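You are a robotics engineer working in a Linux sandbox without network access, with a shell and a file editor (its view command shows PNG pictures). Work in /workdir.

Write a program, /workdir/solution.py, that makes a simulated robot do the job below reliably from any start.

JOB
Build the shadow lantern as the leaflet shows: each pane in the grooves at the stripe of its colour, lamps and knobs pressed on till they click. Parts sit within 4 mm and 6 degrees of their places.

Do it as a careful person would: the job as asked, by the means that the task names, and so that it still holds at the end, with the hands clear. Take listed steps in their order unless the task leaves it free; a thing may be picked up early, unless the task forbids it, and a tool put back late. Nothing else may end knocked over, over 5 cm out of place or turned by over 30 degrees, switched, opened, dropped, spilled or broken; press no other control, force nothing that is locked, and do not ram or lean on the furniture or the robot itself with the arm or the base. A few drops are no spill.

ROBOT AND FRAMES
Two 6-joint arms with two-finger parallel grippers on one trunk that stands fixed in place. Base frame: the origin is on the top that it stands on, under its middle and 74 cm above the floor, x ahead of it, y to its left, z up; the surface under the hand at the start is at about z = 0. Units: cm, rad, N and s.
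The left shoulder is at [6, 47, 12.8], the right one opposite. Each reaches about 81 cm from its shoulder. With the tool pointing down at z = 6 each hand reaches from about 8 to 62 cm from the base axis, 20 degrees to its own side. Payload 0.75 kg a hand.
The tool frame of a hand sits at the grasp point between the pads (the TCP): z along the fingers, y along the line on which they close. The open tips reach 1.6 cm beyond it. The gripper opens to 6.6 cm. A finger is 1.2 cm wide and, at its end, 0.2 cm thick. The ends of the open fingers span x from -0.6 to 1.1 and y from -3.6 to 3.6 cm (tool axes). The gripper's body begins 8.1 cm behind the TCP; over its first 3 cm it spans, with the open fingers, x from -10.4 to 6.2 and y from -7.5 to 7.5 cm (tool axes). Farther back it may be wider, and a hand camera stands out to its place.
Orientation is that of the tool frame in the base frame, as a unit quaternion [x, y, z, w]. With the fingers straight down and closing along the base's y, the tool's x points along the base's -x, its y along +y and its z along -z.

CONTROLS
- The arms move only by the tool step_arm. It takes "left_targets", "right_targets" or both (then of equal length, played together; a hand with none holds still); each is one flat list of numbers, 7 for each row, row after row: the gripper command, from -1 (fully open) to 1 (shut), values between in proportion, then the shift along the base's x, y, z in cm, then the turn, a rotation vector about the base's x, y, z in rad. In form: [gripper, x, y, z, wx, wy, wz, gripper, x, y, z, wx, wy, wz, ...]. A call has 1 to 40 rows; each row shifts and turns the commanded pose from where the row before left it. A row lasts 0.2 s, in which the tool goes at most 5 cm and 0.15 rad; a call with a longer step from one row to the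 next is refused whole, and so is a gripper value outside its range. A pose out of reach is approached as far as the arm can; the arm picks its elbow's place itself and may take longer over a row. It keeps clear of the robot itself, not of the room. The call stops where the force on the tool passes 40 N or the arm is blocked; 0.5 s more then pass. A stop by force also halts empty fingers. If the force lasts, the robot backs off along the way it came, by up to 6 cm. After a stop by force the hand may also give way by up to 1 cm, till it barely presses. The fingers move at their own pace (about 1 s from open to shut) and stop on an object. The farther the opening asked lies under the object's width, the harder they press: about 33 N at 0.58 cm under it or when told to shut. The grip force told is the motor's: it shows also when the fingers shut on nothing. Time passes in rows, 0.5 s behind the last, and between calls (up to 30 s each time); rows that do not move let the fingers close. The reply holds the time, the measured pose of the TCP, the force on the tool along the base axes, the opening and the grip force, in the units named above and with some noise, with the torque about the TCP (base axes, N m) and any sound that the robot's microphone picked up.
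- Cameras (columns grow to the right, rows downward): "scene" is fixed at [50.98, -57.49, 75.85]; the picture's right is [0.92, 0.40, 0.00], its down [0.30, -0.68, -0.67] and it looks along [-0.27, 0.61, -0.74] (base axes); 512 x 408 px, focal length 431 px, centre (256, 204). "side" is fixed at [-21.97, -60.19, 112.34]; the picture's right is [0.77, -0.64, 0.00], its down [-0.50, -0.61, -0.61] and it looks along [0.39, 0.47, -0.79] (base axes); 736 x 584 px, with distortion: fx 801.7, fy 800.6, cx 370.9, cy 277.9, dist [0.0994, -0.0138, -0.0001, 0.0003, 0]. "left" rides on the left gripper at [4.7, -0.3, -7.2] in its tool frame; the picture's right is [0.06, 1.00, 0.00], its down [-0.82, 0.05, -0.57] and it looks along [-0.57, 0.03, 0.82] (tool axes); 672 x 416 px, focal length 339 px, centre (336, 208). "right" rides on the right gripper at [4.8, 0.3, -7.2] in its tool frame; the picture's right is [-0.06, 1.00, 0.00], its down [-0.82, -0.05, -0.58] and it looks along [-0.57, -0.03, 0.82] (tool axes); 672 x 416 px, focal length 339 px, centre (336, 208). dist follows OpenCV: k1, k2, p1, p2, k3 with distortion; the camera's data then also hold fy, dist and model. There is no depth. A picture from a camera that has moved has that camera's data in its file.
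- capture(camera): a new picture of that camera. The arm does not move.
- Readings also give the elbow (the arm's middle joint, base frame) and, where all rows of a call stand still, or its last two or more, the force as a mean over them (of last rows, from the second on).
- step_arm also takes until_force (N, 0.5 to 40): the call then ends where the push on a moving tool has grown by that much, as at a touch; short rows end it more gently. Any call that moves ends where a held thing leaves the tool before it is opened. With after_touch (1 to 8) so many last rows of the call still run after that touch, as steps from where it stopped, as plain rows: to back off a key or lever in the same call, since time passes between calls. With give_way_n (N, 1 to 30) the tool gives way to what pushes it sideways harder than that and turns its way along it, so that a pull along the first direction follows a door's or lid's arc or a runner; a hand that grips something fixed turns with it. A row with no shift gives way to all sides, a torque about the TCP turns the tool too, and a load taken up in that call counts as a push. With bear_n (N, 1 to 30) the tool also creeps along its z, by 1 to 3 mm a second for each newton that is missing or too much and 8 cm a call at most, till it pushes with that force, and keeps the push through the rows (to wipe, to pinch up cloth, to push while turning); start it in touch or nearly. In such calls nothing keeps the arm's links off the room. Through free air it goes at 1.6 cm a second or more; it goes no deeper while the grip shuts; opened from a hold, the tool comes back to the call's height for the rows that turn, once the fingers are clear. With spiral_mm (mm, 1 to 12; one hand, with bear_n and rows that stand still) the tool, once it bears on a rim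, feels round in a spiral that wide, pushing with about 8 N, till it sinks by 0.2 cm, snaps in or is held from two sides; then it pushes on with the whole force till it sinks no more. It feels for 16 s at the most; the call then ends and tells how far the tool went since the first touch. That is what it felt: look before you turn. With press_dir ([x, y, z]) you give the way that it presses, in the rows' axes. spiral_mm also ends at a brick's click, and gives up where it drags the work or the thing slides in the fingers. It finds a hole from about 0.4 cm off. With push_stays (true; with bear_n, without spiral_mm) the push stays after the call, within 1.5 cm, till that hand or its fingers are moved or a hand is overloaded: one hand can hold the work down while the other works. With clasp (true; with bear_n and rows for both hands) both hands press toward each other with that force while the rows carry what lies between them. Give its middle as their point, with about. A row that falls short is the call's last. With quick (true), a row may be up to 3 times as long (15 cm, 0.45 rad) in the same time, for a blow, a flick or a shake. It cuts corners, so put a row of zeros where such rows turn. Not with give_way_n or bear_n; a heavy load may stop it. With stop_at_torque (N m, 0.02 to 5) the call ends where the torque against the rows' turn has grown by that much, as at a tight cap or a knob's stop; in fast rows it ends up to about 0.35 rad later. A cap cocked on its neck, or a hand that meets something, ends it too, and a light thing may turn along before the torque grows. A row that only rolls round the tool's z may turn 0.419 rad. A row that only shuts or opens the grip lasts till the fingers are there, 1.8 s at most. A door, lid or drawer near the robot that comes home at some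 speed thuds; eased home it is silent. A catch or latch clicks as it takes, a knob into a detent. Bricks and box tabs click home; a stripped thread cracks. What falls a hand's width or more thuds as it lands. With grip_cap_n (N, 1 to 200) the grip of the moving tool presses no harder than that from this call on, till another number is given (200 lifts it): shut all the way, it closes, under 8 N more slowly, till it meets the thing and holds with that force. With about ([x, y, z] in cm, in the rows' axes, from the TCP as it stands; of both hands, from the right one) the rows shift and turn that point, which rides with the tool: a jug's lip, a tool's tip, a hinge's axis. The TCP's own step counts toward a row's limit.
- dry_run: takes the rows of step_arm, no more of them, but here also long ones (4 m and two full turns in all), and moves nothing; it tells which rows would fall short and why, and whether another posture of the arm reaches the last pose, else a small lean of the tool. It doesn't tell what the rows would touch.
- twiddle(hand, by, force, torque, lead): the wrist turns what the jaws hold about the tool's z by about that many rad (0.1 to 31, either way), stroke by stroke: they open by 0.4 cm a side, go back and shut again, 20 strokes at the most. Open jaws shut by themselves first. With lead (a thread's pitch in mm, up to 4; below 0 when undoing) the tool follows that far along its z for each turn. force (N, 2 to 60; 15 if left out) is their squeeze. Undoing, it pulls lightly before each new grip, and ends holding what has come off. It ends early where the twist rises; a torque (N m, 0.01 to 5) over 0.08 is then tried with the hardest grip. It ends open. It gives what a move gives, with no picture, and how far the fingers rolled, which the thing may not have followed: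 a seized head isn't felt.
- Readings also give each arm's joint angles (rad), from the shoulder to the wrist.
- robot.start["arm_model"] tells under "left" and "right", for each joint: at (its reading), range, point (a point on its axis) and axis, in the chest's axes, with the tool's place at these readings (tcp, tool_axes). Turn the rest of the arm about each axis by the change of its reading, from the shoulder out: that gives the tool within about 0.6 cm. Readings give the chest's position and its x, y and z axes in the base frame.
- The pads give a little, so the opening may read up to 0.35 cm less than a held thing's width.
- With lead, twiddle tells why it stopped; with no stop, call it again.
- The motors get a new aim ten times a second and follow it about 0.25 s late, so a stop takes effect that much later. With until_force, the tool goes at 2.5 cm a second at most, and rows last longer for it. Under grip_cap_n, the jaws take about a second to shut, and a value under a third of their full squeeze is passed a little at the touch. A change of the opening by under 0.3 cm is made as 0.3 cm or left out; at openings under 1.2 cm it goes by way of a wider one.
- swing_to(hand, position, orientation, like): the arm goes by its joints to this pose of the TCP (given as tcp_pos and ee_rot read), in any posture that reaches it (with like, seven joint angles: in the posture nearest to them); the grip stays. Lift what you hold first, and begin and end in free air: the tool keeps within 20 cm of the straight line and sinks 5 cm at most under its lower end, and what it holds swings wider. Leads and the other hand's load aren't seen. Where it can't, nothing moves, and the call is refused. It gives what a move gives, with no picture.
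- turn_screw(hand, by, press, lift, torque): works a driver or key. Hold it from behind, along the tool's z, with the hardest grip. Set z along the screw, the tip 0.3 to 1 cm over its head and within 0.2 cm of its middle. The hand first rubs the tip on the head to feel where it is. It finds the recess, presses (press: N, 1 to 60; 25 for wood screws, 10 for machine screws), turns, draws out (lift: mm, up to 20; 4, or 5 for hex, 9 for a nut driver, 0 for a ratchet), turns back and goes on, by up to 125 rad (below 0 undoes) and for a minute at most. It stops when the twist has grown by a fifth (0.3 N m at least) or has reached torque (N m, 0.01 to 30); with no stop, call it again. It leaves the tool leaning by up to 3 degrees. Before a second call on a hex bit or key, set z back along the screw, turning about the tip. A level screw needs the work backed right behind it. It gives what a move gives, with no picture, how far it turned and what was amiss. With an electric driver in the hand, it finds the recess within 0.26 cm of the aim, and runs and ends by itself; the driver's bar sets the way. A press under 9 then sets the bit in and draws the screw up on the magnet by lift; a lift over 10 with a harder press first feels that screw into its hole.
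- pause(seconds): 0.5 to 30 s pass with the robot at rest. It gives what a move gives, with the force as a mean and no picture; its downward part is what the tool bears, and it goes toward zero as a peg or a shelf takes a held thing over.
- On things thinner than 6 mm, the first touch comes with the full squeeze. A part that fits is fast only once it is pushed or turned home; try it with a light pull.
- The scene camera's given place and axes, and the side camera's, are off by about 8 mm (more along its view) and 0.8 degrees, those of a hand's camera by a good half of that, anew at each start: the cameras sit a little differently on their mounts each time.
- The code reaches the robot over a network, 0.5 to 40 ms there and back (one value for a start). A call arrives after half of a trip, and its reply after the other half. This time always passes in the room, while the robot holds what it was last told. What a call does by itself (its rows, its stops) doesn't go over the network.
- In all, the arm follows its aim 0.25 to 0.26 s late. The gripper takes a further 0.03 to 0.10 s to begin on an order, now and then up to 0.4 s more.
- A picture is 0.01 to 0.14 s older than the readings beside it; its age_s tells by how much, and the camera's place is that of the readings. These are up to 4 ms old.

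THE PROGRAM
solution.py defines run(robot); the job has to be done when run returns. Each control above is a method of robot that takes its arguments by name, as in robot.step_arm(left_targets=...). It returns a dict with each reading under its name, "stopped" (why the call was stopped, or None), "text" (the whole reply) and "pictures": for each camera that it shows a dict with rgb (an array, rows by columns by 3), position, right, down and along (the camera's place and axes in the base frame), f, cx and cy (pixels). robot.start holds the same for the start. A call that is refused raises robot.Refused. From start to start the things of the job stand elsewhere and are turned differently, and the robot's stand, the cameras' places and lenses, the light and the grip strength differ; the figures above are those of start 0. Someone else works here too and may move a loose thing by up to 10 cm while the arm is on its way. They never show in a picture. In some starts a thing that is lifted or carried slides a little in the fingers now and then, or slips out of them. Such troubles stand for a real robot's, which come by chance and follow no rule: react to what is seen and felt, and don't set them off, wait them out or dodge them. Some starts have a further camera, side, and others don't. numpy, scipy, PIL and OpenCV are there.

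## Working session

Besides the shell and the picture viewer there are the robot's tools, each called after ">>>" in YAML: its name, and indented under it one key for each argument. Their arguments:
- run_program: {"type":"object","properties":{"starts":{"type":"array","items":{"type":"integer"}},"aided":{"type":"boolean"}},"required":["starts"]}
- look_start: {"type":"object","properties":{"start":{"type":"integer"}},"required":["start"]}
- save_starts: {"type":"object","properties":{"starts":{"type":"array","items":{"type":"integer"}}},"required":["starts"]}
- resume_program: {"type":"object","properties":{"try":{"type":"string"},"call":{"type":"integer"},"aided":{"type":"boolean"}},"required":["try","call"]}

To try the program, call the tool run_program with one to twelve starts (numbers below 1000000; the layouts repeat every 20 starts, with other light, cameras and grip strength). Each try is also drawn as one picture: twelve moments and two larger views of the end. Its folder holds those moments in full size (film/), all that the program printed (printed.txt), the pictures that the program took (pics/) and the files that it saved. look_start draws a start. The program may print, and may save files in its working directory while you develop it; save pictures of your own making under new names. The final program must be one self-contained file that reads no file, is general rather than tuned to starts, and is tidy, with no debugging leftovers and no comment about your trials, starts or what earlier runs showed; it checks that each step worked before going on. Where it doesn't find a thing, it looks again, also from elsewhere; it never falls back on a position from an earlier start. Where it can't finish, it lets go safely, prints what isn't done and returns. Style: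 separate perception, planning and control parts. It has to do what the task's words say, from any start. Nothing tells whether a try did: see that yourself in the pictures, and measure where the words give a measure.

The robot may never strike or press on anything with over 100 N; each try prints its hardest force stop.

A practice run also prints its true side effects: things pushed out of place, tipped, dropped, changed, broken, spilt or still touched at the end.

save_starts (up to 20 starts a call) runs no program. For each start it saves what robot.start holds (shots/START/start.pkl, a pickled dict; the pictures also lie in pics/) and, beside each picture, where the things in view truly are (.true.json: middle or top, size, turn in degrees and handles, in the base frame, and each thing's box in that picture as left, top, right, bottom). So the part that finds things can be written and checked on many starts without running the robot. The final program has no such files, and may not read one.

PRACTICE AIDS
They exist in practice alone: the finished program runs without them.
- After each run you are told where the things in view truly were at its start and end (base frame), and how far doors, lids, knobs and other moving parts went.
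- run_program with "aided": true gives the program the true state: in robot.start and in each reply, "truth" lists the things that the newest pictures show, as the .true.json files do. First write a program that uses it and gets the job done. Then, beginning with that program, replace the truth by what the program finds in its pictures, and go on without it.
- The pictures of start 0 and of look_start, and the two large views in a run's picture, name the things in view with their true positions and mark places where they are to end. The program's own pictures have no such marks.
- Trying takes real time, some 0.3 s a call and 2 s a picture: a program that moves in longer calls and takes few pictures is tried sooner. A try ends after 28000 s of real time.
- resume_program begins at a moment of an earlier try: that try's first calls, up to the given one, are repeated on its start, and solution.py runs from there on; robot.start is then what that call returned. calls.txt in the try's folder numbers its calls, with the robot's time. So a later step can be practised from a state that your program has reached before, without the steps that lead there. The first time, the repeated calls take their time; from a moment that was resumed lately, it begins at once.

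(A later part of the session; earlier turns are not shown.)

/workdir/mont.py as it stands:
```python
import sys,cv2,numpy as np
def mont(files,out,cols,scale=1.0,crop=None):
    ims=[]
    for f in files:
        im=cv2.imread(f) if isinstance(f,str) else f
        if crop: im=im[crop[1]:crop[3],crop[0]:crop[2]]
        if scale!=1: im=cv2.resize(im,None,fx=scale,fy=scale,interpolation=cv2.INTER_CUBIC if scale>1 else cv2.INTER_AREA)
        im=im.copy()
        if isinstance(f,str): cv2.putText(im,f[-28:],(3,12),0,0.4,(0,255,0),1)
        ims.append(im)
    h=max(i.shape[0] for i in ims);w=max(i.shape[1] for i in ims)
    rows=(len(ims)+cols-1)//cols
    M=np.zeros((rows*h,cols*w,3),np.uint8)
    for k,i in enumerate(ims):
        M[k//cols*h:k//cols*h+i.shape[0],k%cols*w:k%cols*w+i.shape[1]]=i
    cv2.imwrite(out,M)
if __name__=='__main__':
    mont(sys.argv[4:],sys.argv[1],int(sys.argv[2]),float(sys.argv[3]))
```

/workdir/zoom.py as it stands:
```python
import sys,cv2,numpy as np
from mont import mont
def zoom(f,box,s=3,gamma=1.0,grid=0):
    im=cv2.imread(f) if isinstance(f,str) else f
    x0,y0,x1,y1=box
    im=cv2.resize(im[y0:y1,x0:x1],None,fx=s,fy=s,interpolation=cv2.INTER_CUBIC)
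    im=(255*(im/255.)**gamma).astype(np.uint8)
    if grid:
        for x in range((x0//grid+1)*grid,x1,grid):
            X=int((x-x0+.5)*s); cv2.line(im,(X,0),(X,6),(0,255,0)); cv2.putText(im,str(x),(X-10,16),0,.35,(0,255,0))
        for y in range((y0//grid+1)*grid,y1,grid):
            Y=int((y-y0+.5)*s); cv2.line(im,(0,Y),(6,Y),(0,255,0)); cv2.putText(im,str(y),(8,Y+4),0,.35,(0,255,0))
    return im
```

```bash
cd /workdir && cat src/d_fitting.py
```

```text
# ======================================================================================
# Perception 3: fitting poses to the edges in pictures
# ======================================================================================

class Pose:
    """A rigid transform with a Gaussian belief about it, in its own axes."""

    def __init__(self, T, spread=(0,) * 6):
        self.reset(T, spread)

    def reset(self, T, spread):
        spread = np.asarray(spread, float)
        self.T = self.mean = T
        self.cov = spread if spread.ndim == 2 else np.diag(spread ** 2 + 1e-10)
        self.found_cov = self.cov

    def accept(self, loosen=(0,) * 6):
        """Makes the last fit the new belief."""
        self.reset(self.T, self.found_cov + np.diag(np.square(loosen)))

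    def revert(self):
        self.T = self.mean


def spread(shift, rise, lean, turn):
    """Standard deviations for a pose whose z is upright: cm, cm, degrees, degrees."""
    return np.array([shift, shift, rise, lean * DEG, lean * DEG, turn * DEG])


def composed(chain):
    T = np.eye(4)
    for pose in chain:
        T = T @ pose.T
    return T


class Item:
    """A shape at the end of a chain of poses. It is fitted, or it only hides others."""

    def __init__(self, shape, chain, fitted=True, margin=0.1):
        self.shape, self.chain, self.fitted, self.margin = shape, tuple(chain), fitted, margin

    @property
    def T(self):
        return composed(self.chain)


class Shot:
    """A picture, the chain of poses that leads to its camera, and the items it may show."""

    def __init__(self, picture, chain, items=()):
        self.rgb = np.asarray(picture["rgb"], np.float32)
        self.log = np.log(cv2.GaussianBlur(self.rgb, (0, 0), 1.3) + 14)
        self.focal, self.centre = picture["f"], np.array([picture["cx"], picture["cy"]]) - 0.5
        self.size = np.array(self.rgb.shape[1::-1])
        self.chain, self.items = tuple(chain), list(items)

    @property
    def T(self):
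        return composed(self.chain)

    def pixels(self, seen):
        return seen[..., :2] / np.maximum(seen[..., 2:], 1e-3) * self.focal + self.centre

    def project(self, points):
        return self.pixels(apply(inverse(self.T), points))

    def on_level(self, pixels, z):
        """Where the rays through these pixels meet the level z."""
        T = self.T
        rays = (np.asarray(pixels, float) - self.centre) / self.focal @ T[:3, :2].T + T[:3, 2]
        return T[:3, 3] + rays * (z - T[2, 3]) / np.minimum(rays[..., 2:], -1e-3)

    def hidden(self, seen, owner=None):
        """Which of these points, in the camera's frame, lie behind some item."""
        result = np.zeros(len(seen), bool)
        from_world = inverse(self.T)
        for item in self.items:
            if not item.shape.solids:
                continue
            T = from_world @ item.T
            corners = apply(T, item.shape.corners)
            middle = (corners.min(0) + corners.max(0)) / 2
            bound = np.linalg.norm(corners - middle, axis=1).max() + item.margin
            near = np.flatnonzero(~result & (np.linalg.norm(np.cross(unit(seen), middle), axis=1) < bound))
            rays, eye = seen[near] @ T[:3, :3], inverse(T)[:3, 3]
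            for planes in item.shape.solids if len(near) else ():
                room = (-0.04 if item is owner else item.margin) - planes[:, 3] - planes[:, :3] @ eye
                speed = rays @ planes[:, :3].T + 1e-12
                when = room / speed
                enter = np.where(speed < 0, when, 0).max(1)
                result[near[enter < np.where(speed > 0, when, 1).min(1).clip(max=1)]] = True
        return result


def sample(image, points):
    points = np.asarray(points, np.float32)
    return cv2.remap(image, points[..., 0], points[..., 1], cv2.INTER_LINEAR, borderMode=cv2.BORDER_REPLICATE)


class Contour:
    """The visible edge points of one item in one shot, and where the picture has them."""

    def __init__(self, shot, item, gap=3.5):
        self.shot, self.item = shot, item
        T = inverse(shot.T) @ item.T
        rows, shown = item.shape.outline(inverse(T)[:3, 3])
        seen = apply(T, rows[:, :3])
        pixel = shot.pixels(seen)
        along, inward = (shot.pixels(seen + 0.01 * rows[:, k:k + 3] @ T[:3, :3].T) - pixel for k in (3, 6))
        length = np.linalg.norm(along, axis=1) * 100 * rows[:, 10]
        shown &= (seen[:, 2] > 2) & (pixel > 3).all(1) & (pixel < shot.size - 4).all(1)
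        index = np.flatnonzero(shown)
        index = index[np.diff(np.cumsum(np.minimum(length[index], gap)) // gap, prepend=0) > 0]
        self.index = index = index[~shot.hidden(seen[index], item)]
        self.points, self.kind = rows[index, :3], rows[index, 9].astype(int)
        self.pixel, self.along = pixel[index], unit(along[index])
        normal = self.along[:, ::-1] * (1, -1)
        self.normal = normal * np.sign((normal * inward[index]).sum(1, keepdims=True) + 1e-12)
        self.target, self.quality = self.pixel, np.zeros(len(index))

    def __len__(self):
        return len(self.index)

    def contrast(self, inner, outer):
        """How well the log colours on both sides suit each point's kind, from -1 to 1."""
        change = inner - outer
        signed = np.einsum("n...c,nc->n...", change, CONTRASTS[self.kind])
        signed[self.kind == ANY] = 2 * np.linalg.norm(change[self.kind == ANY], axis=-1)
        return np.tanh(signed * 1.5)

    def support(self, shifts, span=2.0):
        """The contrast found with the points shifted; shifts is points x trials x 2."""
        at, normal = self.pixel[:, None] + shifts, span * self.normal[:, None]
        inside = (at > 0).all(2) & (at < self.shot.size).all(2)
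        return self.contrast(sample(self.shot.log, at + normal), sample(self.shot.log, at - normal)) * inside

    def match(self, reach):
        """Finds the best edge across each point, within about reach pixels."""
        steps = np.arange(-np.ceil(reach) - 4, np.ceil(reach) + 5)
        across = self.pixel[:, None] + steps[:, None] * self.normal[:, None]
        colour = sum(sample(self.shot.rgb, across + k * self.along[:, None]) for k in (-1.5, -0.5, 0.5, 1.5)) / 4
        slope = np.linalg.norm(colour[:, 2:] - colour[:, :-2], axis=2) / 2
        before, peak, after = slope[:, :-2], slope[:, 1:-1], slope[:, 2:]
        log = np.log(colour + 14)
        quality = self.contrast(log[:, 3:-1] + log[:, 4:], log[:, 1:-3] + log[:, :-4]).clip(0)
        quality *= (peak >= before) & (peak > after)
        quality *= np.clip((peak - 2) / 5, 0, 1)
        place = steps[2:-2] + 0.5 * (before - after) / np.minimum(before - 2 * peak + after, -1e-6)
        best = (quality * np.sqrt(peak) * np.exp(-np.minimum((place / reach) ** 2, 30))).argmax(1)
        rows = np.arange(len(best))
        self.quality = quality[rows, best]
        self.target = self.pixel + (place[rows, best] * (self.quality > 0))[:, None] * self.normal

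    def motion(self, free):
        """The points' pixels now, and their derivatives by the free poses' twists."""
        from_world = inverse(self.shot.T)
        seen = apply(from_world @ self.item.T, self.points)
        lens = np.zeros((len(seen), 2, 3))
        lens[:, 0, 0] = lens[:, 1, 1] = 1
        lens[:, :, 2] = -seen[:, :2] / seen[:, 2:]
        lens *= self.shot.focal / seen[:, 2, None, None]
        derivative = np.zeros((len(seen), 2, 6 * len(free)))
        for chain, sign in ((self.item.chain, 1), (self.shot.chain, -1)):
            T = from_world
            for pose in chain:
                T = T @ pose.T
                if pose in free:
                    k = 6 * free.index(pose)
                    derivative[:, :, k:k + 3] += sign * lens @ T[:3, :3]
                    derivative[:, :, k + 3:k + 6] += sign * np.cross((seen - T[:3, 3])[:, None], lens) @ T[:3, :3]
        return self.shot.pixels(seen), derivative

    def misses(self, pixel):
        return ((self.target - pixel) * self.normal).sum(1)

    def hits(self):
        """For each point, how surely the picture has its edge where the fit puts it."""
        return np.minimum(self.quality * 2, 1) * (np.abs(self.misses(self.motion([])[0])) < 1.3)


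def contours_of(shots, gap=3.5):
    found = [Contour(shot, item, gap) for shot in shots for item in shot.items if item.fitted]
    return [contour for contour in found if len(contour) > 2]


def block_diagonal(blocks):
    matrix = np.zeros((6 * len(blocks),) * 2)
    for k, block in enumerate(blocks):
        matrix[6 * k:6 * k + 6, 6 * k:6 * k + 6] = block
    return matrix


class Fit:
    """Moves the free poses till the items' edges lie on those in the shots."""

    def __init__(self, shots, free, reaches=(6, 3.5, 2, 1.5)):
        self.free = free = list(free)
        prior = block_diagonal([np.linalg.inv(pose.cov) for pose in free])
        self.information = prior
        for reach in reaches:
            self.contours = contours_of(shots)
            for contour in self.contours:
                contour.match(reach)
            for scale in (reach, reach / 2, max(reach / 3, 0.6)):
                self._step(prior, scale)
        self.cov = np.linalg.inv(self.information) if free else prior
        for k, pose in enumerate(free):
            pose.found_cov = self.cov[6 * k:6 * k + 6, 6 * k:6 * k + 6]
        strain = self._strain()
        self.score = sum(contour.hits().sum() for contour in self.contours) - 0.5 * strain @ prior @ strain

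    def _strain(self):
        return np.ravel([twist_between(pose.mean, pose.T) for pose in self.free])

    def _step(self, prior, scale):
        information, pull = prior.copy(), -prior @ self._strain()
        for contour in self.contours:
            pixel, derivative = contour.motion(self.free)
            slope, miss = np.einsum("nj,njk->nk", contour.normal, derivative), contour.misses(pixel)
            weight = contour.quality / (1 + (miss / scale) ** 2) ** 1.5 / max(scale, 0.8) ** 2
            information += slope.T @ (weight[:, None] * slope)
            pull += slope.T @ (weight * miss)
        self.information = information
        for pose, twist in zip(self.free, np.linalg.solve(information, pull).reshape(-1, 6) if self.free else ()):
            pose.T = nudged(pose.T, twist)

    def share(self, *shapes):
        """The share of these shapes' visible edge points that were found, and their count."""
        hits = np.concatenate([[]] + [c.hits() for c in self.contours if c.item.shape in shapes or not shapes])
        return (hits.mean() if len(hits) else 0.0), len(hits)


def search(shots, free, keep=3, reaches=(5, 3, 2, 1.5)):
    """Like Fit, but first sweeps the poses over all that their beliefs allow."""
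    free = list(free)
    contours = contours_of(shots, gap=8)
    if not contours:
        return Fit(shots, free, reaches[-1:])
    root = np.linalg.cholesky(block_diagonal([pose.cov for pose in free]))
    flows = [contour.motion(free)[1] @ root for contour in contours]
    stack = np.concatenate(flows)
    across = np.einsum("nj,njk->nk", np.concatenate([contour.normal for contour in contours]), stack)
    _, sizes, ways = np.linalg.svd(across / np.sqrt(len(across)), full_matrices=False)
    sizes, ways = sizes[:4], ways[:4]
    pitch = 2.2
    while np.prod(2 * (3 * sizes // pitch) + 1) > 9000:
        pitch *= 1.1
    grid = [np.arange(-(3 * size // pitch), 3 * size // pitch + 1) * pitch / max(size, 1e-6) for size in sizes]
    trials = np.array(list(itertools.product(*grid)))
    trials = trials[np.linalg.norm(trials, axis=1) < 3.3]
    support = -0.5 * np.square(trials).sum(1)
    for contour, flow in zip(contours, flows):
        support += contour.support((flow @ ways.T @ trials.T).transpose(0, 2, 1), max(2, pitch * 0.7)).sum(0)
    start, best = [pose.T for pose in free], None
    for _ in range(keep):
        k = support.argmax()
        if not np.isfinite(support[k]):
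            break
        for pose, T, twist in zip(free, start, (root @ ways.T @ trials[k]).reshape(-1, 6)):
            pose.T = nudged(T, twist)
        fit = Fit(shots, free, (max(reaches[0], pitch * 1.5), reaches[1]))
        if best is None or fit.score > best[0]:
            best = fit.score, [pose.T for pose in free]
        floor = 0.7 * support[k]
        support[(np.linalg.norm((trials - trials[k]) * sizes, axis=1) < 2.2 * pitch) | (support < floor)] = -np.inf
    for pose, T in zip(free, best[1]):
        pose.T = T
    return Fit(shots, free, reaches[1:])
```

```bash
cd /workdir && cat dev/util.py dev/kin.py dev/xlib.py dev/c1.py
```

```text
import sys,glob,json,pickle,re,os
import numpy as np, cv2
np.set_printoptions(linewidth=200,suppress=True,precision=3)
sys.path[:0]=['/workdir/dev','/workdir']
from mont import mont
from zoom import zoom
def load_src(g,upto='z'):
    for f in sorted(glob.glob('/workdir/src/*.py')):
        if os.path.basename(f)[0]<=upto: exec(compile(open(f).read(),f,'exec'),g)
def picfile(f):
    j=json.load(open(f[:-4]+'.json')); j['rgb']=cv2.imread(f)[...,::-1]; return j
def camT(p):
    R=np.array([p['right'],p['down'],p['along']]).T; u,_,v=np.linalg.svd(R); T=np.eye(4); T[:3,:3]=u@v; T[:3,3]=p['position']; return T
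def overlay(shot,fit,s=2,box=None,gamma=.7):
    im=cv2.resize(shot.rgb[...,::-1].astype(np.uint8),None,fx=s,fy=s,interpolation=cv2.INTER_CUBIC); im=(255*(im/255.)**gamma).astype(np.uint8)
    for c in (fit.contours if hasattr(fit,'contours') else fit):
        if c.shot is not shot: continue
        for u,h in zip(c.motion([])[0],c.hits()):
            cv2.circle(im,(int((u[0]+.5)*s*8-4),int((u[1]+.5)*s*8-4)),7,(0,255,0) if h>.3 else (255,0,255),-1,cv2.LINE_AA,3)
    if box is not None: im=im[int(box[1]*s):int(box[3]*s),int(box[0]*s):int(box[2]*s)]
    return im
def refine(g,shots,free,builders,D,names,reaches=(4,3,2,2,1.5),sig=1.0,quiet=False):
    """builders: {key: fn(D)->shape}; items carry .key"""
    free=list(free); D0=dict(D)
    for reach in reaches:
        S={k:b(D) for k,b in builders.items()}
        for s in shots:
            for it in s.items:
                if getattr(it,'key',None) in S: it.shape=S[it.key]
        cs=g['contours_of'](shots); P=[]
        for n in names:
            E=dict(D); E[n]+=1e-5; P.append({k:b(E) for k,b in builders.items()})
        nf=6*len(free); H=np.zeros((nf+len(names),)*2); H[:nf,:nf]=g['block_diagonal']([np.linalg.inv(p.cov) for p in free]); H[nf:,nf:]=np.eye(len(names))/sig**2
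        b=-H@np.r_[np.ravel([g['twist_between'](p.mean,p.T) for p in free]),[D[n]-D0[n] for n in names]]; ms=[]
        for c in cs:
            c.match(reach); px,der=c.motion(free); J=np.zeros((len(c),len(H))); J[:,:nf]=np.einsum('nj,njk->nk',c.normal,der)
            key=getattr(c.item,'key',None)
            if key in S:
                T=g['inverse'](c.shot.T)@c.item.T; eye=g['inverse'](T)[:3,3]; r0=S[key].outline(eye)[0]
                for k in range(len(names)):
                    r=P[k][key].outline(eye)[0]
                    if r.shape==r0.shape: J[:,nf+k]=((c.shot.pixels(g['apply'](T,r[c.index,:3]))-px)*c.normal).sum(1)/1e-5
                    else: print('count changed',names[k])
            m=c.misses(px); w=c.quality/(1+(m/max(reach/2,.6))**2)**1.5; H+=J.T@(w[:,None]*J); b+=J.T@(w*m); ms.append(m[c.quality>.3])
        x=np.linalg.solve(H,b)
        for p,t in zip(free,x[:nf].reshape(-1,6)): p.T=g['nudged'](p.T,t)
        for n,v in zip(names,x[nf:]): D[n]+=v
    sd=np.sqrt(np.diag(np.linalg.inv(H)))[nf:]
    if not quiet: print('med',np.median(abs(np.concatenate(ms))).round(3),' '.join(f'{n}={D[n]:.3f}({s:.3f})' for n,s in zip(names,sd)))
    return cs
import numpy as np
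def Rz(a): c,s=np.cos(a),np.sin(a); return np.array([[c,-s,0],[s,c,0],[0,0,1.]])
def Ry(a): c,s=np.cos(a),np.sin(a); return np.array([[c,0,s],[0,1,0],[-s,0,c]])
UP=np.array([5.955,0,30.0]); FORE=30.0; HAND=19.97
SHO={'left':np.array([6,47,12.8]),'right':np.array([6,-47,12.8])}
def fk(h,q,full=False):
    R0=Rz(q[0]); R1=R0@Ry(q[1]); e=SHO[h]+R1@UP; R2=R1@Ry(q[2]); w=e+R2[:,2]*FORE
    R3=R2@Rz(q[3]); R4=R3@Ry(q[4]); R=R4@Rz(q[5]); p=w+R[:,2]*HAND
    if full: return p,R,np.array([R0[:,2],R1[:,1],R2[:,1],R3[:,2],R4[:,1],R[:,2]]),np.array([SHO[h],SHO[h],e,w,w,w])
    return p,R
def ik(h,p,R):
    w=p-HAND*R[:,2]-SHO[h]; q0=np.arctan2(w[1],w[0]); r=np.hypot(w[0],w[1]); d=np.linalg.norm(w); U=np.linalg.norm(UP); a0=np.arctan2(UP[0],UP[2])
    c=(d*d-U*U-FORE**2)/(2*U*FORE)
    if abs(c)>1: return None
    b=np.arccos(c); q1=np.arctan2(r,w[2])-np.arctan2(FORE*np.sin(b),U+FORE*np.cos(b))-a0; q2=b+a0
    M=(Rz(q0)@Ry(q1+q2)).T@R
    return np.array([q0,q1,q2,np.arctan2(M[1,2],M[0,2]),np.arccos(M[2,2]),np.arctan2(M[2,1],-M[2,0])])
def readq(h,rep):
    q=np.array(rep[h+'_joint angles'])[[0,1,3,4,5,6]]
    return q*([-1,1,1,-1,1,-1] if h=='left' else 1)
def jac(h,q):
    p,R,A,O=fk(h,q,True); return np.r_[np.cross(A,p-O).T,A.T]
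def grav(h,q):
    """columns: joint torques for unit masses at elbow, wrist, tcp, and the tool x offset"""
    p,R,A,O=fk(h,q,True); g=np.array([0,0,-1.])
    def tau(x,n): t=(np.cross(x-O,g)*A).sum(1); t[n:]=0; return t
    return np.array([tau(O[2],2),tau(O[3],3),tau(p,6),tau(O[3]+10*R[:,0],6)-tau(O[3],6)]).T/100
import numpy as np, pickle, time
from scipy.spatial.transform import Rotation as Rot
DOWN=np.array([[-1.,0,0],[0,1,0],[0,0,-1]])
def rz(d): return Rot.from_euler('z',d,degrees=True).as_matrix()
def ry(d): return Rot.from_euler('y',d,degrees=True).as_matrix()
def rx(d): return Rot.from_euler('x',d,degrees=True).as_matrix()
class X:
    def __init__(s,robot):
        s.r=robot; s.last=robot.start; s.log=[]; s.g={'left':-1,'right':-1}
        s.cmd={h:s.pose(h) for h in('left','right')}
    def pose(s,h):
        return np.array(s.last[h+'_tcp_pos'],float),Rot.from_quat(s.last[h+'_ee_rot']).as_matrix()
    def rec(s,tag,rep):
        s.log.append((tag,rep,{h:(s.cmd[h][0].copy(),s.cmd[h][1].copy()) for h in s.cmd}))
    def go(s,h,p,R=None,g=None,v=4.0,w=0.14,hold=0,tag='',**kw):
        p0,R0=s.cmd[h]; p=np.array(p,float); R=R0 if R is None else R
        if g is not None: s.g[h]=g
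        rv=Rot.from_matrix(R@R0.T).as_rotvec()
        n=int(max(1,np.ceil(np.linalg.norm(p-p0)/v),np.ceil(np.linalg.norm(rv)/w)))
        rows=[s.g[h],*((p-p0)/n),*(rv/n)]*n+[s.g[h],0,0,0,0,0,0]*hold
        t=time.time()
        s.last=s.r.step_arm(**{h+'_targets':[float(x) for x in rows]},**kw)
        s.cmd[h]=(p,R)
        q,Q=s.pose(h)
        print(tag,h,'cmd',p.round(2),'err',(q-p).round(2),np.degrees(Rot.from_matrix(Q@R.T).as_rotvec()).round(2),'F',s.last[h+'_ft_force'],'gap',s.last[h+'_finger_gap'],'stop',s.last['stopped'],'pics',list(s.last.get('pictures',{})),'t',s.last['clock'])
        s.rec('go'+tag,s.last)
        return s.last
    def cap(s,c,tag=''):
        r=s.r.capture(camera=c); s.rec('cap'+tag,r); return r
    def save(s,n='log.pkl'): pickle.dump(s.log,open(n,'wb'))
SH={'left':np.array([6,47,12.8]),'right':np.array([6,-47,12.8])}
def toolR(az,tilt):
    """tool leaning outward by tilt toward azimuth az; camera on the near side"""
    return rz(az)@ry(-tilt)@DOWN
def reach(h,p,R): return np.linalg.norm(np.array(p)-20*R[:,2]-SH[h])
def lookpose(target,az,tilt,dist,ang=25):
    R=toolR(az,tilt); a=np.radians(ang)
    c=np.array(target)-dist*(R@np.array([-np.sin(a),0,np.cos(a)]))
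    return c-R@np.array([4.75,0,-7.2]),R
_go=X.go
def go2(s,h,p,R=None,**kw):
    R=s.cmd[h][1] if R is None else R
    d=reach(h,p,R)
    if d>60: print('SKIP unreachable',h,p,d); return None
    r=_go(s,h,p,R,**kw)
    extra=[l for l in r['text'].split('\n') if ':' not in l or 'reach' in l or 'sound' in l or 'stop' in l]
    if extra: print('   ',extra)
    return r
X.go=go2
from util import *; load_src(globals())
import kin,time
MOUNT={'left':rigid(Rotation.from_quat([-0.21932,-0.20627,0.6537,0.69428]).as_matrix(),(4.749,-0.286,-7.161)),'right':rigid(Rotation.from_quat([-0.20663,-0.21934,0.69429,0.65357]).as_matrix(),(4.748,0.264,-7.107))}
F={s:finger_shape(s) for s in(1,-1)}; BASE=base_shape()
def fingers(tool,gap,fitted=False): return [Item(F[s],(tool,Pose(upright(y=s*gap/2))),fitted,0.12) for s in(1,-1)]
def calib_mount(h,pics):
    m=Pose(MOUNT[h],[.35]*3+[.3*DEG]*3); t=Pose(np.eye(4))
    shots=[Shot(p,(t,m),fingers(t,6.6,True)) for p in pics]; f=search(shots,[m]); return m,f,shots
if __name__=='__main__':
  out={};ims=[]
  for run in ('006_start2','006_start7','006_start11'):
    L=pickle.load(open(f'runs/{run}/log.pkl','rb'))
    b=[t for t in L[0][1]['truth'] if t['name']=='lantern base'][0]; base=Pose(upright(*b['centre'][:2],0,b['yaw']*DEG))
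    for h in('right','left'):
        caps=[(L[i-1],L[i][1]['pictures'][h]) for i in range(len(L)) if L[i][0]=='cap' and h in L[i][1]['pictures']]
        m,f,_=calib_mount(h,[c[1] for c in caps[:4]]); print(run,h,'mount',twist_between(MOUNT[h],m.T),f.share())
        D_=[];t0=time.time()
        for (tag,r,cmd),p in caps:
            Tr=camT(p)@inverse(MOUNT[h]); tool=Pose(Tr,[.7]*3+[2.5*DEG]*3)
            tool2=Pose(Tr@upright(z=-20),[.5]*3+[2.2*DEG]*3); w=Pose(upright(z=20))
            s=Shot(p,(tool2,w,m),[Item(BASE,(base,))]+[Item(i.shape,(tool2,w)+i.chain[1:],False) for i in fingers(tool,6.6)])
            f=search([s],[tool2]); Tt=tool2.T@w.T
            D_.append((tag,Tr,Tt,tool2.found_cov,f.share(),cmd[h]))
            if len(ims)<6 and run=='006_start2' and len(D_)%3==0: ims.append(overlay(s,f,1.5,(100,0,560,300)))
        print('shares',np.array([d[4][0] for d in D_]).round(2),(time.time()-t0)/len(caps))
        out[run,h]=D_
  pickle.dump(out,open('dev/c1.pkl','wb')); mont(ims,'v/a.png',3)
```

View /workdir/start0/pics/000_scene.png

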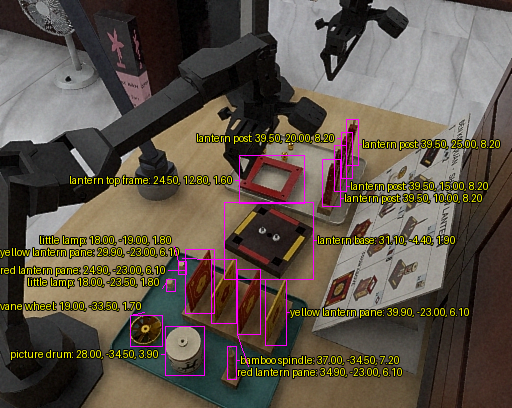

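```bash
cd /workdir && cat mont.py zoom.py dev/c2.py dev/c3.py dev/e2.py dev/e3.py; ls runs/005_start4/pics | head -100 | tr '\n' ' '; python3 - <<'E'
import json
print(json.dumps(json.load(open('shots/0/pics/000_scene.true.json')))[:3500])
E
```

```text
import sys,cv2,numpy as np
def mont(files,out,cols,scale=1.0,crop=None):
    ims=[]
    for f in files:
        im=cv2.imread(f) if isinstance(f,str) else f
        if crop: im=im[crop[1]:crop[3],crop[0]:crop[2]]
        if scale!=1: im=cv2.resize(im,None,fx=scale,fy=scale,interpolation=cv2.INTER_CUBIC if scale>1 else cv2.INTER_AREA)
        im=im.copy()
        if isinstance(f,str): cv2.putText(im,f[-28:],(3,12),0,0.4,(0,255,0),1)
        ims.append(im)
    h=max(i.shape[0] for i in ims);w=max(i.shape[1] for i in ims)
    rows=(len(ims)+cols-1)//cols
    M=np.zeros((rows*h,cols*w,3),np.uint8)
    for k,i in enumerate(ims):
        M[k//cols*h:k//cols*h+i.shape[0],k%cols*w:k%cols*w+i.shape[1]]=i
    cv2.imwrite(out,M)
if __name__=='__main__':
    mont(sys.argv[4:],sys.argv[1],int(sys.argv[2]),float(sys.argv[3]))
import sys,cv2,numpy as np
from mont import mont
def zoom(f,box,s=3,gamma=1.0,grid=0):
    im=cv2.imread(f) if isinstance(f,str) else f
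    x0,y0,x1,y1=box
    im=cv2.resize(im[y0:y1,x0:x1],None,fx=s,fy=s,interpolation=cv2.INTER_CUBIC)
    im=(255*(im/255.)**gamma).astype(np.uint8)
    if grid:
        for x in range((x0//grid+1)*grid,x1,grid):
            X=int((x-x0+.5)*s); cv2.line(im,(X,0),(X,6),(0,255,0)); cv2.putText(im,str(x),(X-10,16),0,.35,(0,255,0))
        for y in range((y0//grid+1)*grid,y1,grid):
            Y=int((y-y0+.5)*s); cv2.line(im,(0,Y),(6,Y),(0,255,0)); cv2.putText(im,str(y),(8,Y+4),0,.35,(0,255,0))
    return im
from c1 import *
def keyed(k,*a,**kw): it=Item(*a,**kw); it.key=k; return it
def shot_for(p,h,m,gap=6.6):
    Tr=camT(p)@inverse(MOUNT[h]); wr=Pose(Tr@upright(z=-20),[.5]*3+[2.2*DEG]*3); w=Pose(upright(z=20))
    return Shot(p,(wr,w,m),[Item(F[s],(wr,w,Pose(upright(y=s*gap/2))),False,.12) for s in(1,-1)]),wr
if __name__=='__main__':
  for run,b,names in (('005_start4',(19.1,-6.3,-92),'005_right 007_right 009_right 011_right 014_right 016_right 018_right 020_right 095_left 097_left 099_left'),('004_start16',(22.3,-.4,-18),'015_right 017_right 019_right 021_right')):
    base=Pose(upright(b[0],b[1],0,b[2]*DEG)); shots=[];free=[]
    M={h:calib_mount(h,[picfile(f) for f in sorted(glob.glob(f'runs/{run}/pics/*{h}.png'))[:3]])[0] for h in('left','right')}
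    for n in names.split():
        h=n[4:]; s,wr=shot_for(picfile(f'runs/{run}/pics/{n}.png'),h,M[h]); s.items.append(keyed('b',BASE,(base,))); search([s],[wr]); shots.append(s); free.append(wr)
    E=dict(D); cs=refine(globals(),shots,free,{'b':base_shape},E,'h s0 s1 sl c w px bz br hr'.split())
  mont([overlay(s,cs,2,(100,0,560,260)) for s in shots[:2]],'v/a.png',2)
from util import *; load_src(globals())
import kin
out=pickle.load(open('dev/c1.pkl','rb'))
for (run,h),Dd in out.items():
    if run!='006_start7': continue
    pq=None
    for tag,Tr,Tt,cov,sh,cmd in Dd:
        q=kin.ik(h,Tr[:3,3],Tr[:3,:3]); qt=kin.ik(h,Tt[:3,3],Tt[:3,:3]); dq=q-pq if pq is not None else q*0; pq=q
        print(h,tag[2:7].ljust(5),(1000*(qt-q)).round().astype(int),''.join('+' if x>.002 else '-' if x<-.002 else '.' for x in dq),np.degrees(q).round(),(Tt[:3,3]-Tr[:3,3]).round(2), np.degrees(np.sqrt(np.diag(cov))[3:]).round(2))
def run(robot):
    x=X(robot)
    def look(h,t,az,tilt,d,ang=25):
        p,R=lookpose(t,az,tilt,d,ang)
        if x.go(h,p,R): x.cap(h)
    try:
        x.go('left',[25,38,30])
        x.go('right',[20,-20,26])
        B=np.array([19.1,-6.3,2.5])
        for az,tilt,d,ang in [(72,0,24,25),(40,0,24,25),(110,0,24,25),(90,20,22,25),(90,35,22,30),(60,30,22,25),(72,0,17,15),(72,-15,20,30)]:
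            look('right',B,az,tilt,d,ang)
        x.go('right',[18,-10,20],toolR(72,0))
        for g in (-0.5,0,0.4,0.6,0.8,1,-1):
            x.go('right',[18,-10,20],g=g,hold=5); x.cap('right')
        look('right',[18,-21,2],20,0,14,20)
        look('right',[18,-21,2],70,30,14,25)
        x.go('right',[15,-28,18],toolR(45,0))
        look('right',[19,-33.5,2],45,0,15,15)
        look('right',[19,-33.5,2],45,30,15,25)
        x.go('right',[18,-33,22],toolR(30,0))
        look('right',[28,-34.5,6],20,15,16,25)
        x.go('right',[25,-35,24],toolR(30,0))
        look('right',[37,-34.5,9],40,30,19,30)
        x.go('right',[28,-33,24],toolR(60,0))
        look('right',[32,-23,7],90,10,24,25)
        look('right',[30,-23,7],60,20,24,25)
        x.go('right',[18,-25,24],toolR(20,0))
        look('right',[25,-23,6],10,25,20,28)
        x.go('right',[20,-30,28],toolR(20,0))
        x.go('left',[30,30,26],toolR(-20,0))
        look('left',[39.5,22.5,9],-10,35,21,30)
        x.go('left',[30,30,26],toolR(-40,0))
        look('left',[39.5,25,13],-80,25,14,30)
        look('left',[39.5,25,9],-70,40,20,30)
        x.go('left',[28,28,26],toolR(-60,0))
        look('left',[24.5,12.8,2],-60,0,20,22)
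        look('left',[24.5,12.8,2],-90,30,20,28)
        look('left',[24.5,12.8,2],-30,30,20,28)
        look('left',[20.5,24,2],-60,30,15,25)
        look('left',[20.5,24,2],-90,0,15,15)
        x.go('left',[25,22,26],toolR(-60,0))
        look('left',[28,18,1],-60,0,38,18)
        x.go('left',[22,10,20],toolR(-70,0))
        for az,tilt,d,ang in [(-72,0,24,28),(-90,25,22,25),(-50,30,22,25)]:
            look('left',B,az,tilt,d,ang)
    finally: x.save()
def run(robot):
    x=X(robot); rng=np.random.default_rng(1)
    B=np.array([t['centre'] for t in robot.start['truth'] if t['name']=='lantern base'][0]); B[2]=2.2
    def look(h,t,az,tilt,d,ang=25,roll=0):
        p,R=lookpose(t,az,tilt,d,ang)
        R2=Rot.from_rotvec(np.radians(roll)*np.array([np.cos(np.radians(az)),np.sin(np.radians(az)),0])).as_matrix()
        p=t+R2@(p-t); R=R2@R
        if reach(h,p,R)>59 or p[2]<16.5 or p[0]<11 or p[0]>36: return False
        x.go(h,p,R,hold=1); x.cap(h); return True
    try:
        x.go('left',[20,38,30])
        for h,sg in(('right',1),('left',-1)):
            x.go(h,[20,-sg*15,24]); n=0
            while n<20:
                n+=look(h,B,sg*rng.uniform(-10,110),rng.uniform(-10,35),rng.uniform(22,34),rng.uniform(18,32),rng.uniform(-15,15))
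            p=B+[0,-sg*10,17]; R=toolR(sg*80,15)
            x.go(h,p,R); x.cap(h)
            if h=='right':
              for ax in range(3):
                for st in [.2]*6+[-.2]*10:
                    p=p+np.eye(3)[ax]*st; x.go(h,p,R,tag='small')
                    if ax==0: x.cap(h)
              for i in range(5): x.go(h,p,R,hold=4,tag='wait')
            x.go(h,[20,-sg*38,28],DOWN)
    finally: x.save()
000_left.json 000_left.png 000_right.json 000_right.png 000_scene.json 000_scene.png 000_side.json 000_side.png 005_right.json 005_right.png 007_right.json 007_right.png 009_right.json 009_right.png 011_right.json 011_right.png 014_right.json 014_right.png 016_right.json 016_right.png 018_right.json 018_right.png 020_right.json 020_right.png 024_right.json 024_right.png 026_right.json 026_right.png 028_right.json 028_right.png 031_right.json 031_right.png 033_right.json 033_right.png 035_right.json 035_right.png 038_right.json 038_right.png 040_right.json 040_right.png 042_right.json 042_right.png 046_right.json 046_right.png 048_right.json 048_right.png 052_right.json 052_right.png 055_right.json 055_right.png 059_right.json 059_right.png 061_right.json 061_right.png 064_right.json 064_right.png 069_left.json 069_left.png 073_left.json 073_left.png 075_left.json 075_left.png 078_left.json 078_left.png 081_left.json 081_left.png 083_left.json 083_left.png 085_left.json 085_left.png 088_left.json 088_left.png 091_left.json 091_left.png 095_left.json 095_left.png 097_left.json 097_left.png 099_left.json 099_left.png {"time_s": 0.0, "things": [{"name": "lantern base", "centre": [31.1, -4.4, 1.9], "size": [14.0, 14.0, 3.8], "yaw": 171.0, "tilt": 0, "foot_top_z": [0.0, 3.8], "box": [224, 202, 313, 279]}, {"name": "bamboo spindle", "centre": [37.0, -34.5, 7.2], "size":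 [1.2, 1.2, 12.9], "yaw": -90.0, "tilt": 0, "foot_top_z": [0.7, 13.6], "box": [227, 346, 236, 379]}, {"name": "picture drum", "centre": [28.0, -34.5, 3.9], "size": [5.8, 5.8, 7.0], "yaw": -90.0, "tilt": 0, "foot_top_z": [0.4, 7.4], "box": [165, 326, 204, 375]}, {"name": "vane wheel", "centre": [19.0, -33.5, 1.7], "size": [5.6, 5.3, 1.0], "yaw": -90.0, "tilt": 0, "foot_top_z": [1.2, 2.2], "box": [130, 315, 162, 346]}, {"name": "lantern post", "centre": [39.5, 25.0, 8.2], "size": [1.8, 1.8, 14.9], "yaw": -90.0, "tilt": 0, "foot_top_z": [0.7, 15.6], "box": [346, 119, 358, 165]}, {"name": "lantern post", "centre": [39.5, 20.0, 8.2], "size": [1.8, 1.8, 14.9], "yaw": -90.0, "tilt": 0, "foot_top_z": [0.7, 15.6], "box": [341, 132, 352, 178]}, {"name": "lantern post", "centre": [39.5, 15.0, 8.2], "size": [1.8, 1.8, 14.9], "yaw": -90.0, "tilt": 0, "foot_top_z": [0.7, 15.6], "box": [334, 145, 346, 191]}, {"name": "lantern post", "centre": [39.5, 10.0, 8.2], "size": [1.8, 1.8, 14.9], "yaw": -90.0, "tilt": 0, "foot_top_z": [0.7, 15.6], "box": [322, 159, 340, 206]}, {"name": "red lantern pane", "centre": [24.9, -23.0, 6.1], "size": [8.7, 0.3, 10.7], "yaw": -90.0, "tilt": 1, "foot_top_z": [0.7, 11.4], "box": [185, 249, 214, 313]}, {"name": "yellow lantern pane", "centre": [29.9, -23.0, 6.1], "size": [8.7, 0.3, 10.7], "yaw": -90.0, "tilt": 1, "foot_top_z": [0.7, 11.4], "box": [211, 259, 236, 323]}, {"name": "red lantern pane", "centre": [34.9, -23.0, 6.1], "size": [8.7, 0.3, 10.7], "yaw": -90.0, "tilt": 1, "foot_top_z": [0.7, 11.4], "box": [237, 269, 260, 334]}, {"name": "yellow lantern pane", "centre": [39.9, -23.0, 6.1], "size": [8.7, 0.3, 10.7], "yaw": -90.0, "tilt": 1, "foot_top_z": [0.7, 11.4], "box": [265, 279, 286, 345]}, {"name": "lantern top frame", "centre": [24.5, 12.8, 1.6],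 "size": [12.2, 12.2, 0.8], "yaw": -90.0, "tilt": 0, "foot_top_z": [1.2, 2.0], "box": [239, 155, 304, 203]}, {"name": "little lamp", "centre": [18.0, -19.0, 1.8], "size": [1.4, 1.4, 2.8], "yaw": -90.0, "tilt": 0, "foot_top_z": [0.4, 3.2], "box": [178, 261, 186, 274]}, {"name": "little lamp", "centre": [18.0, -23.5, 1.8], "size": [1.4, 1.4, 2.8], "yaw": -90.0, "tilt": 0, "foot_top_z": [0.4, 3.2], "box": [166, 279, 175, 291]}, {"name": "gold knob", "centre": [18.5, 26.0, 1.7], "size": [1.7, 1.7, 2.5], "yaw": -90.0, "tilt": 0, "foot_top_z": [0.4, 2.9]}]}
```

```bash
cd /workdir && R=runs/005_start4/pics; python3 mont.py v/a.png 3 1 $R/040_right.png $R/042_right.png $R/046_right.png $R/048_right.png $R/052_right.png $R/055_right.png $R/059_right.png $R/061_right.png $R/064_right.png; python3 mont.py v/b.png 3 1 $R/069_left.png $R/073_left.png $R/075_left.png $R/078_left.png $R/081_left.png $R/083_left.png $R/085_left.png $R/088_left.png $R/091_left.png
```

```text
(no output)
```

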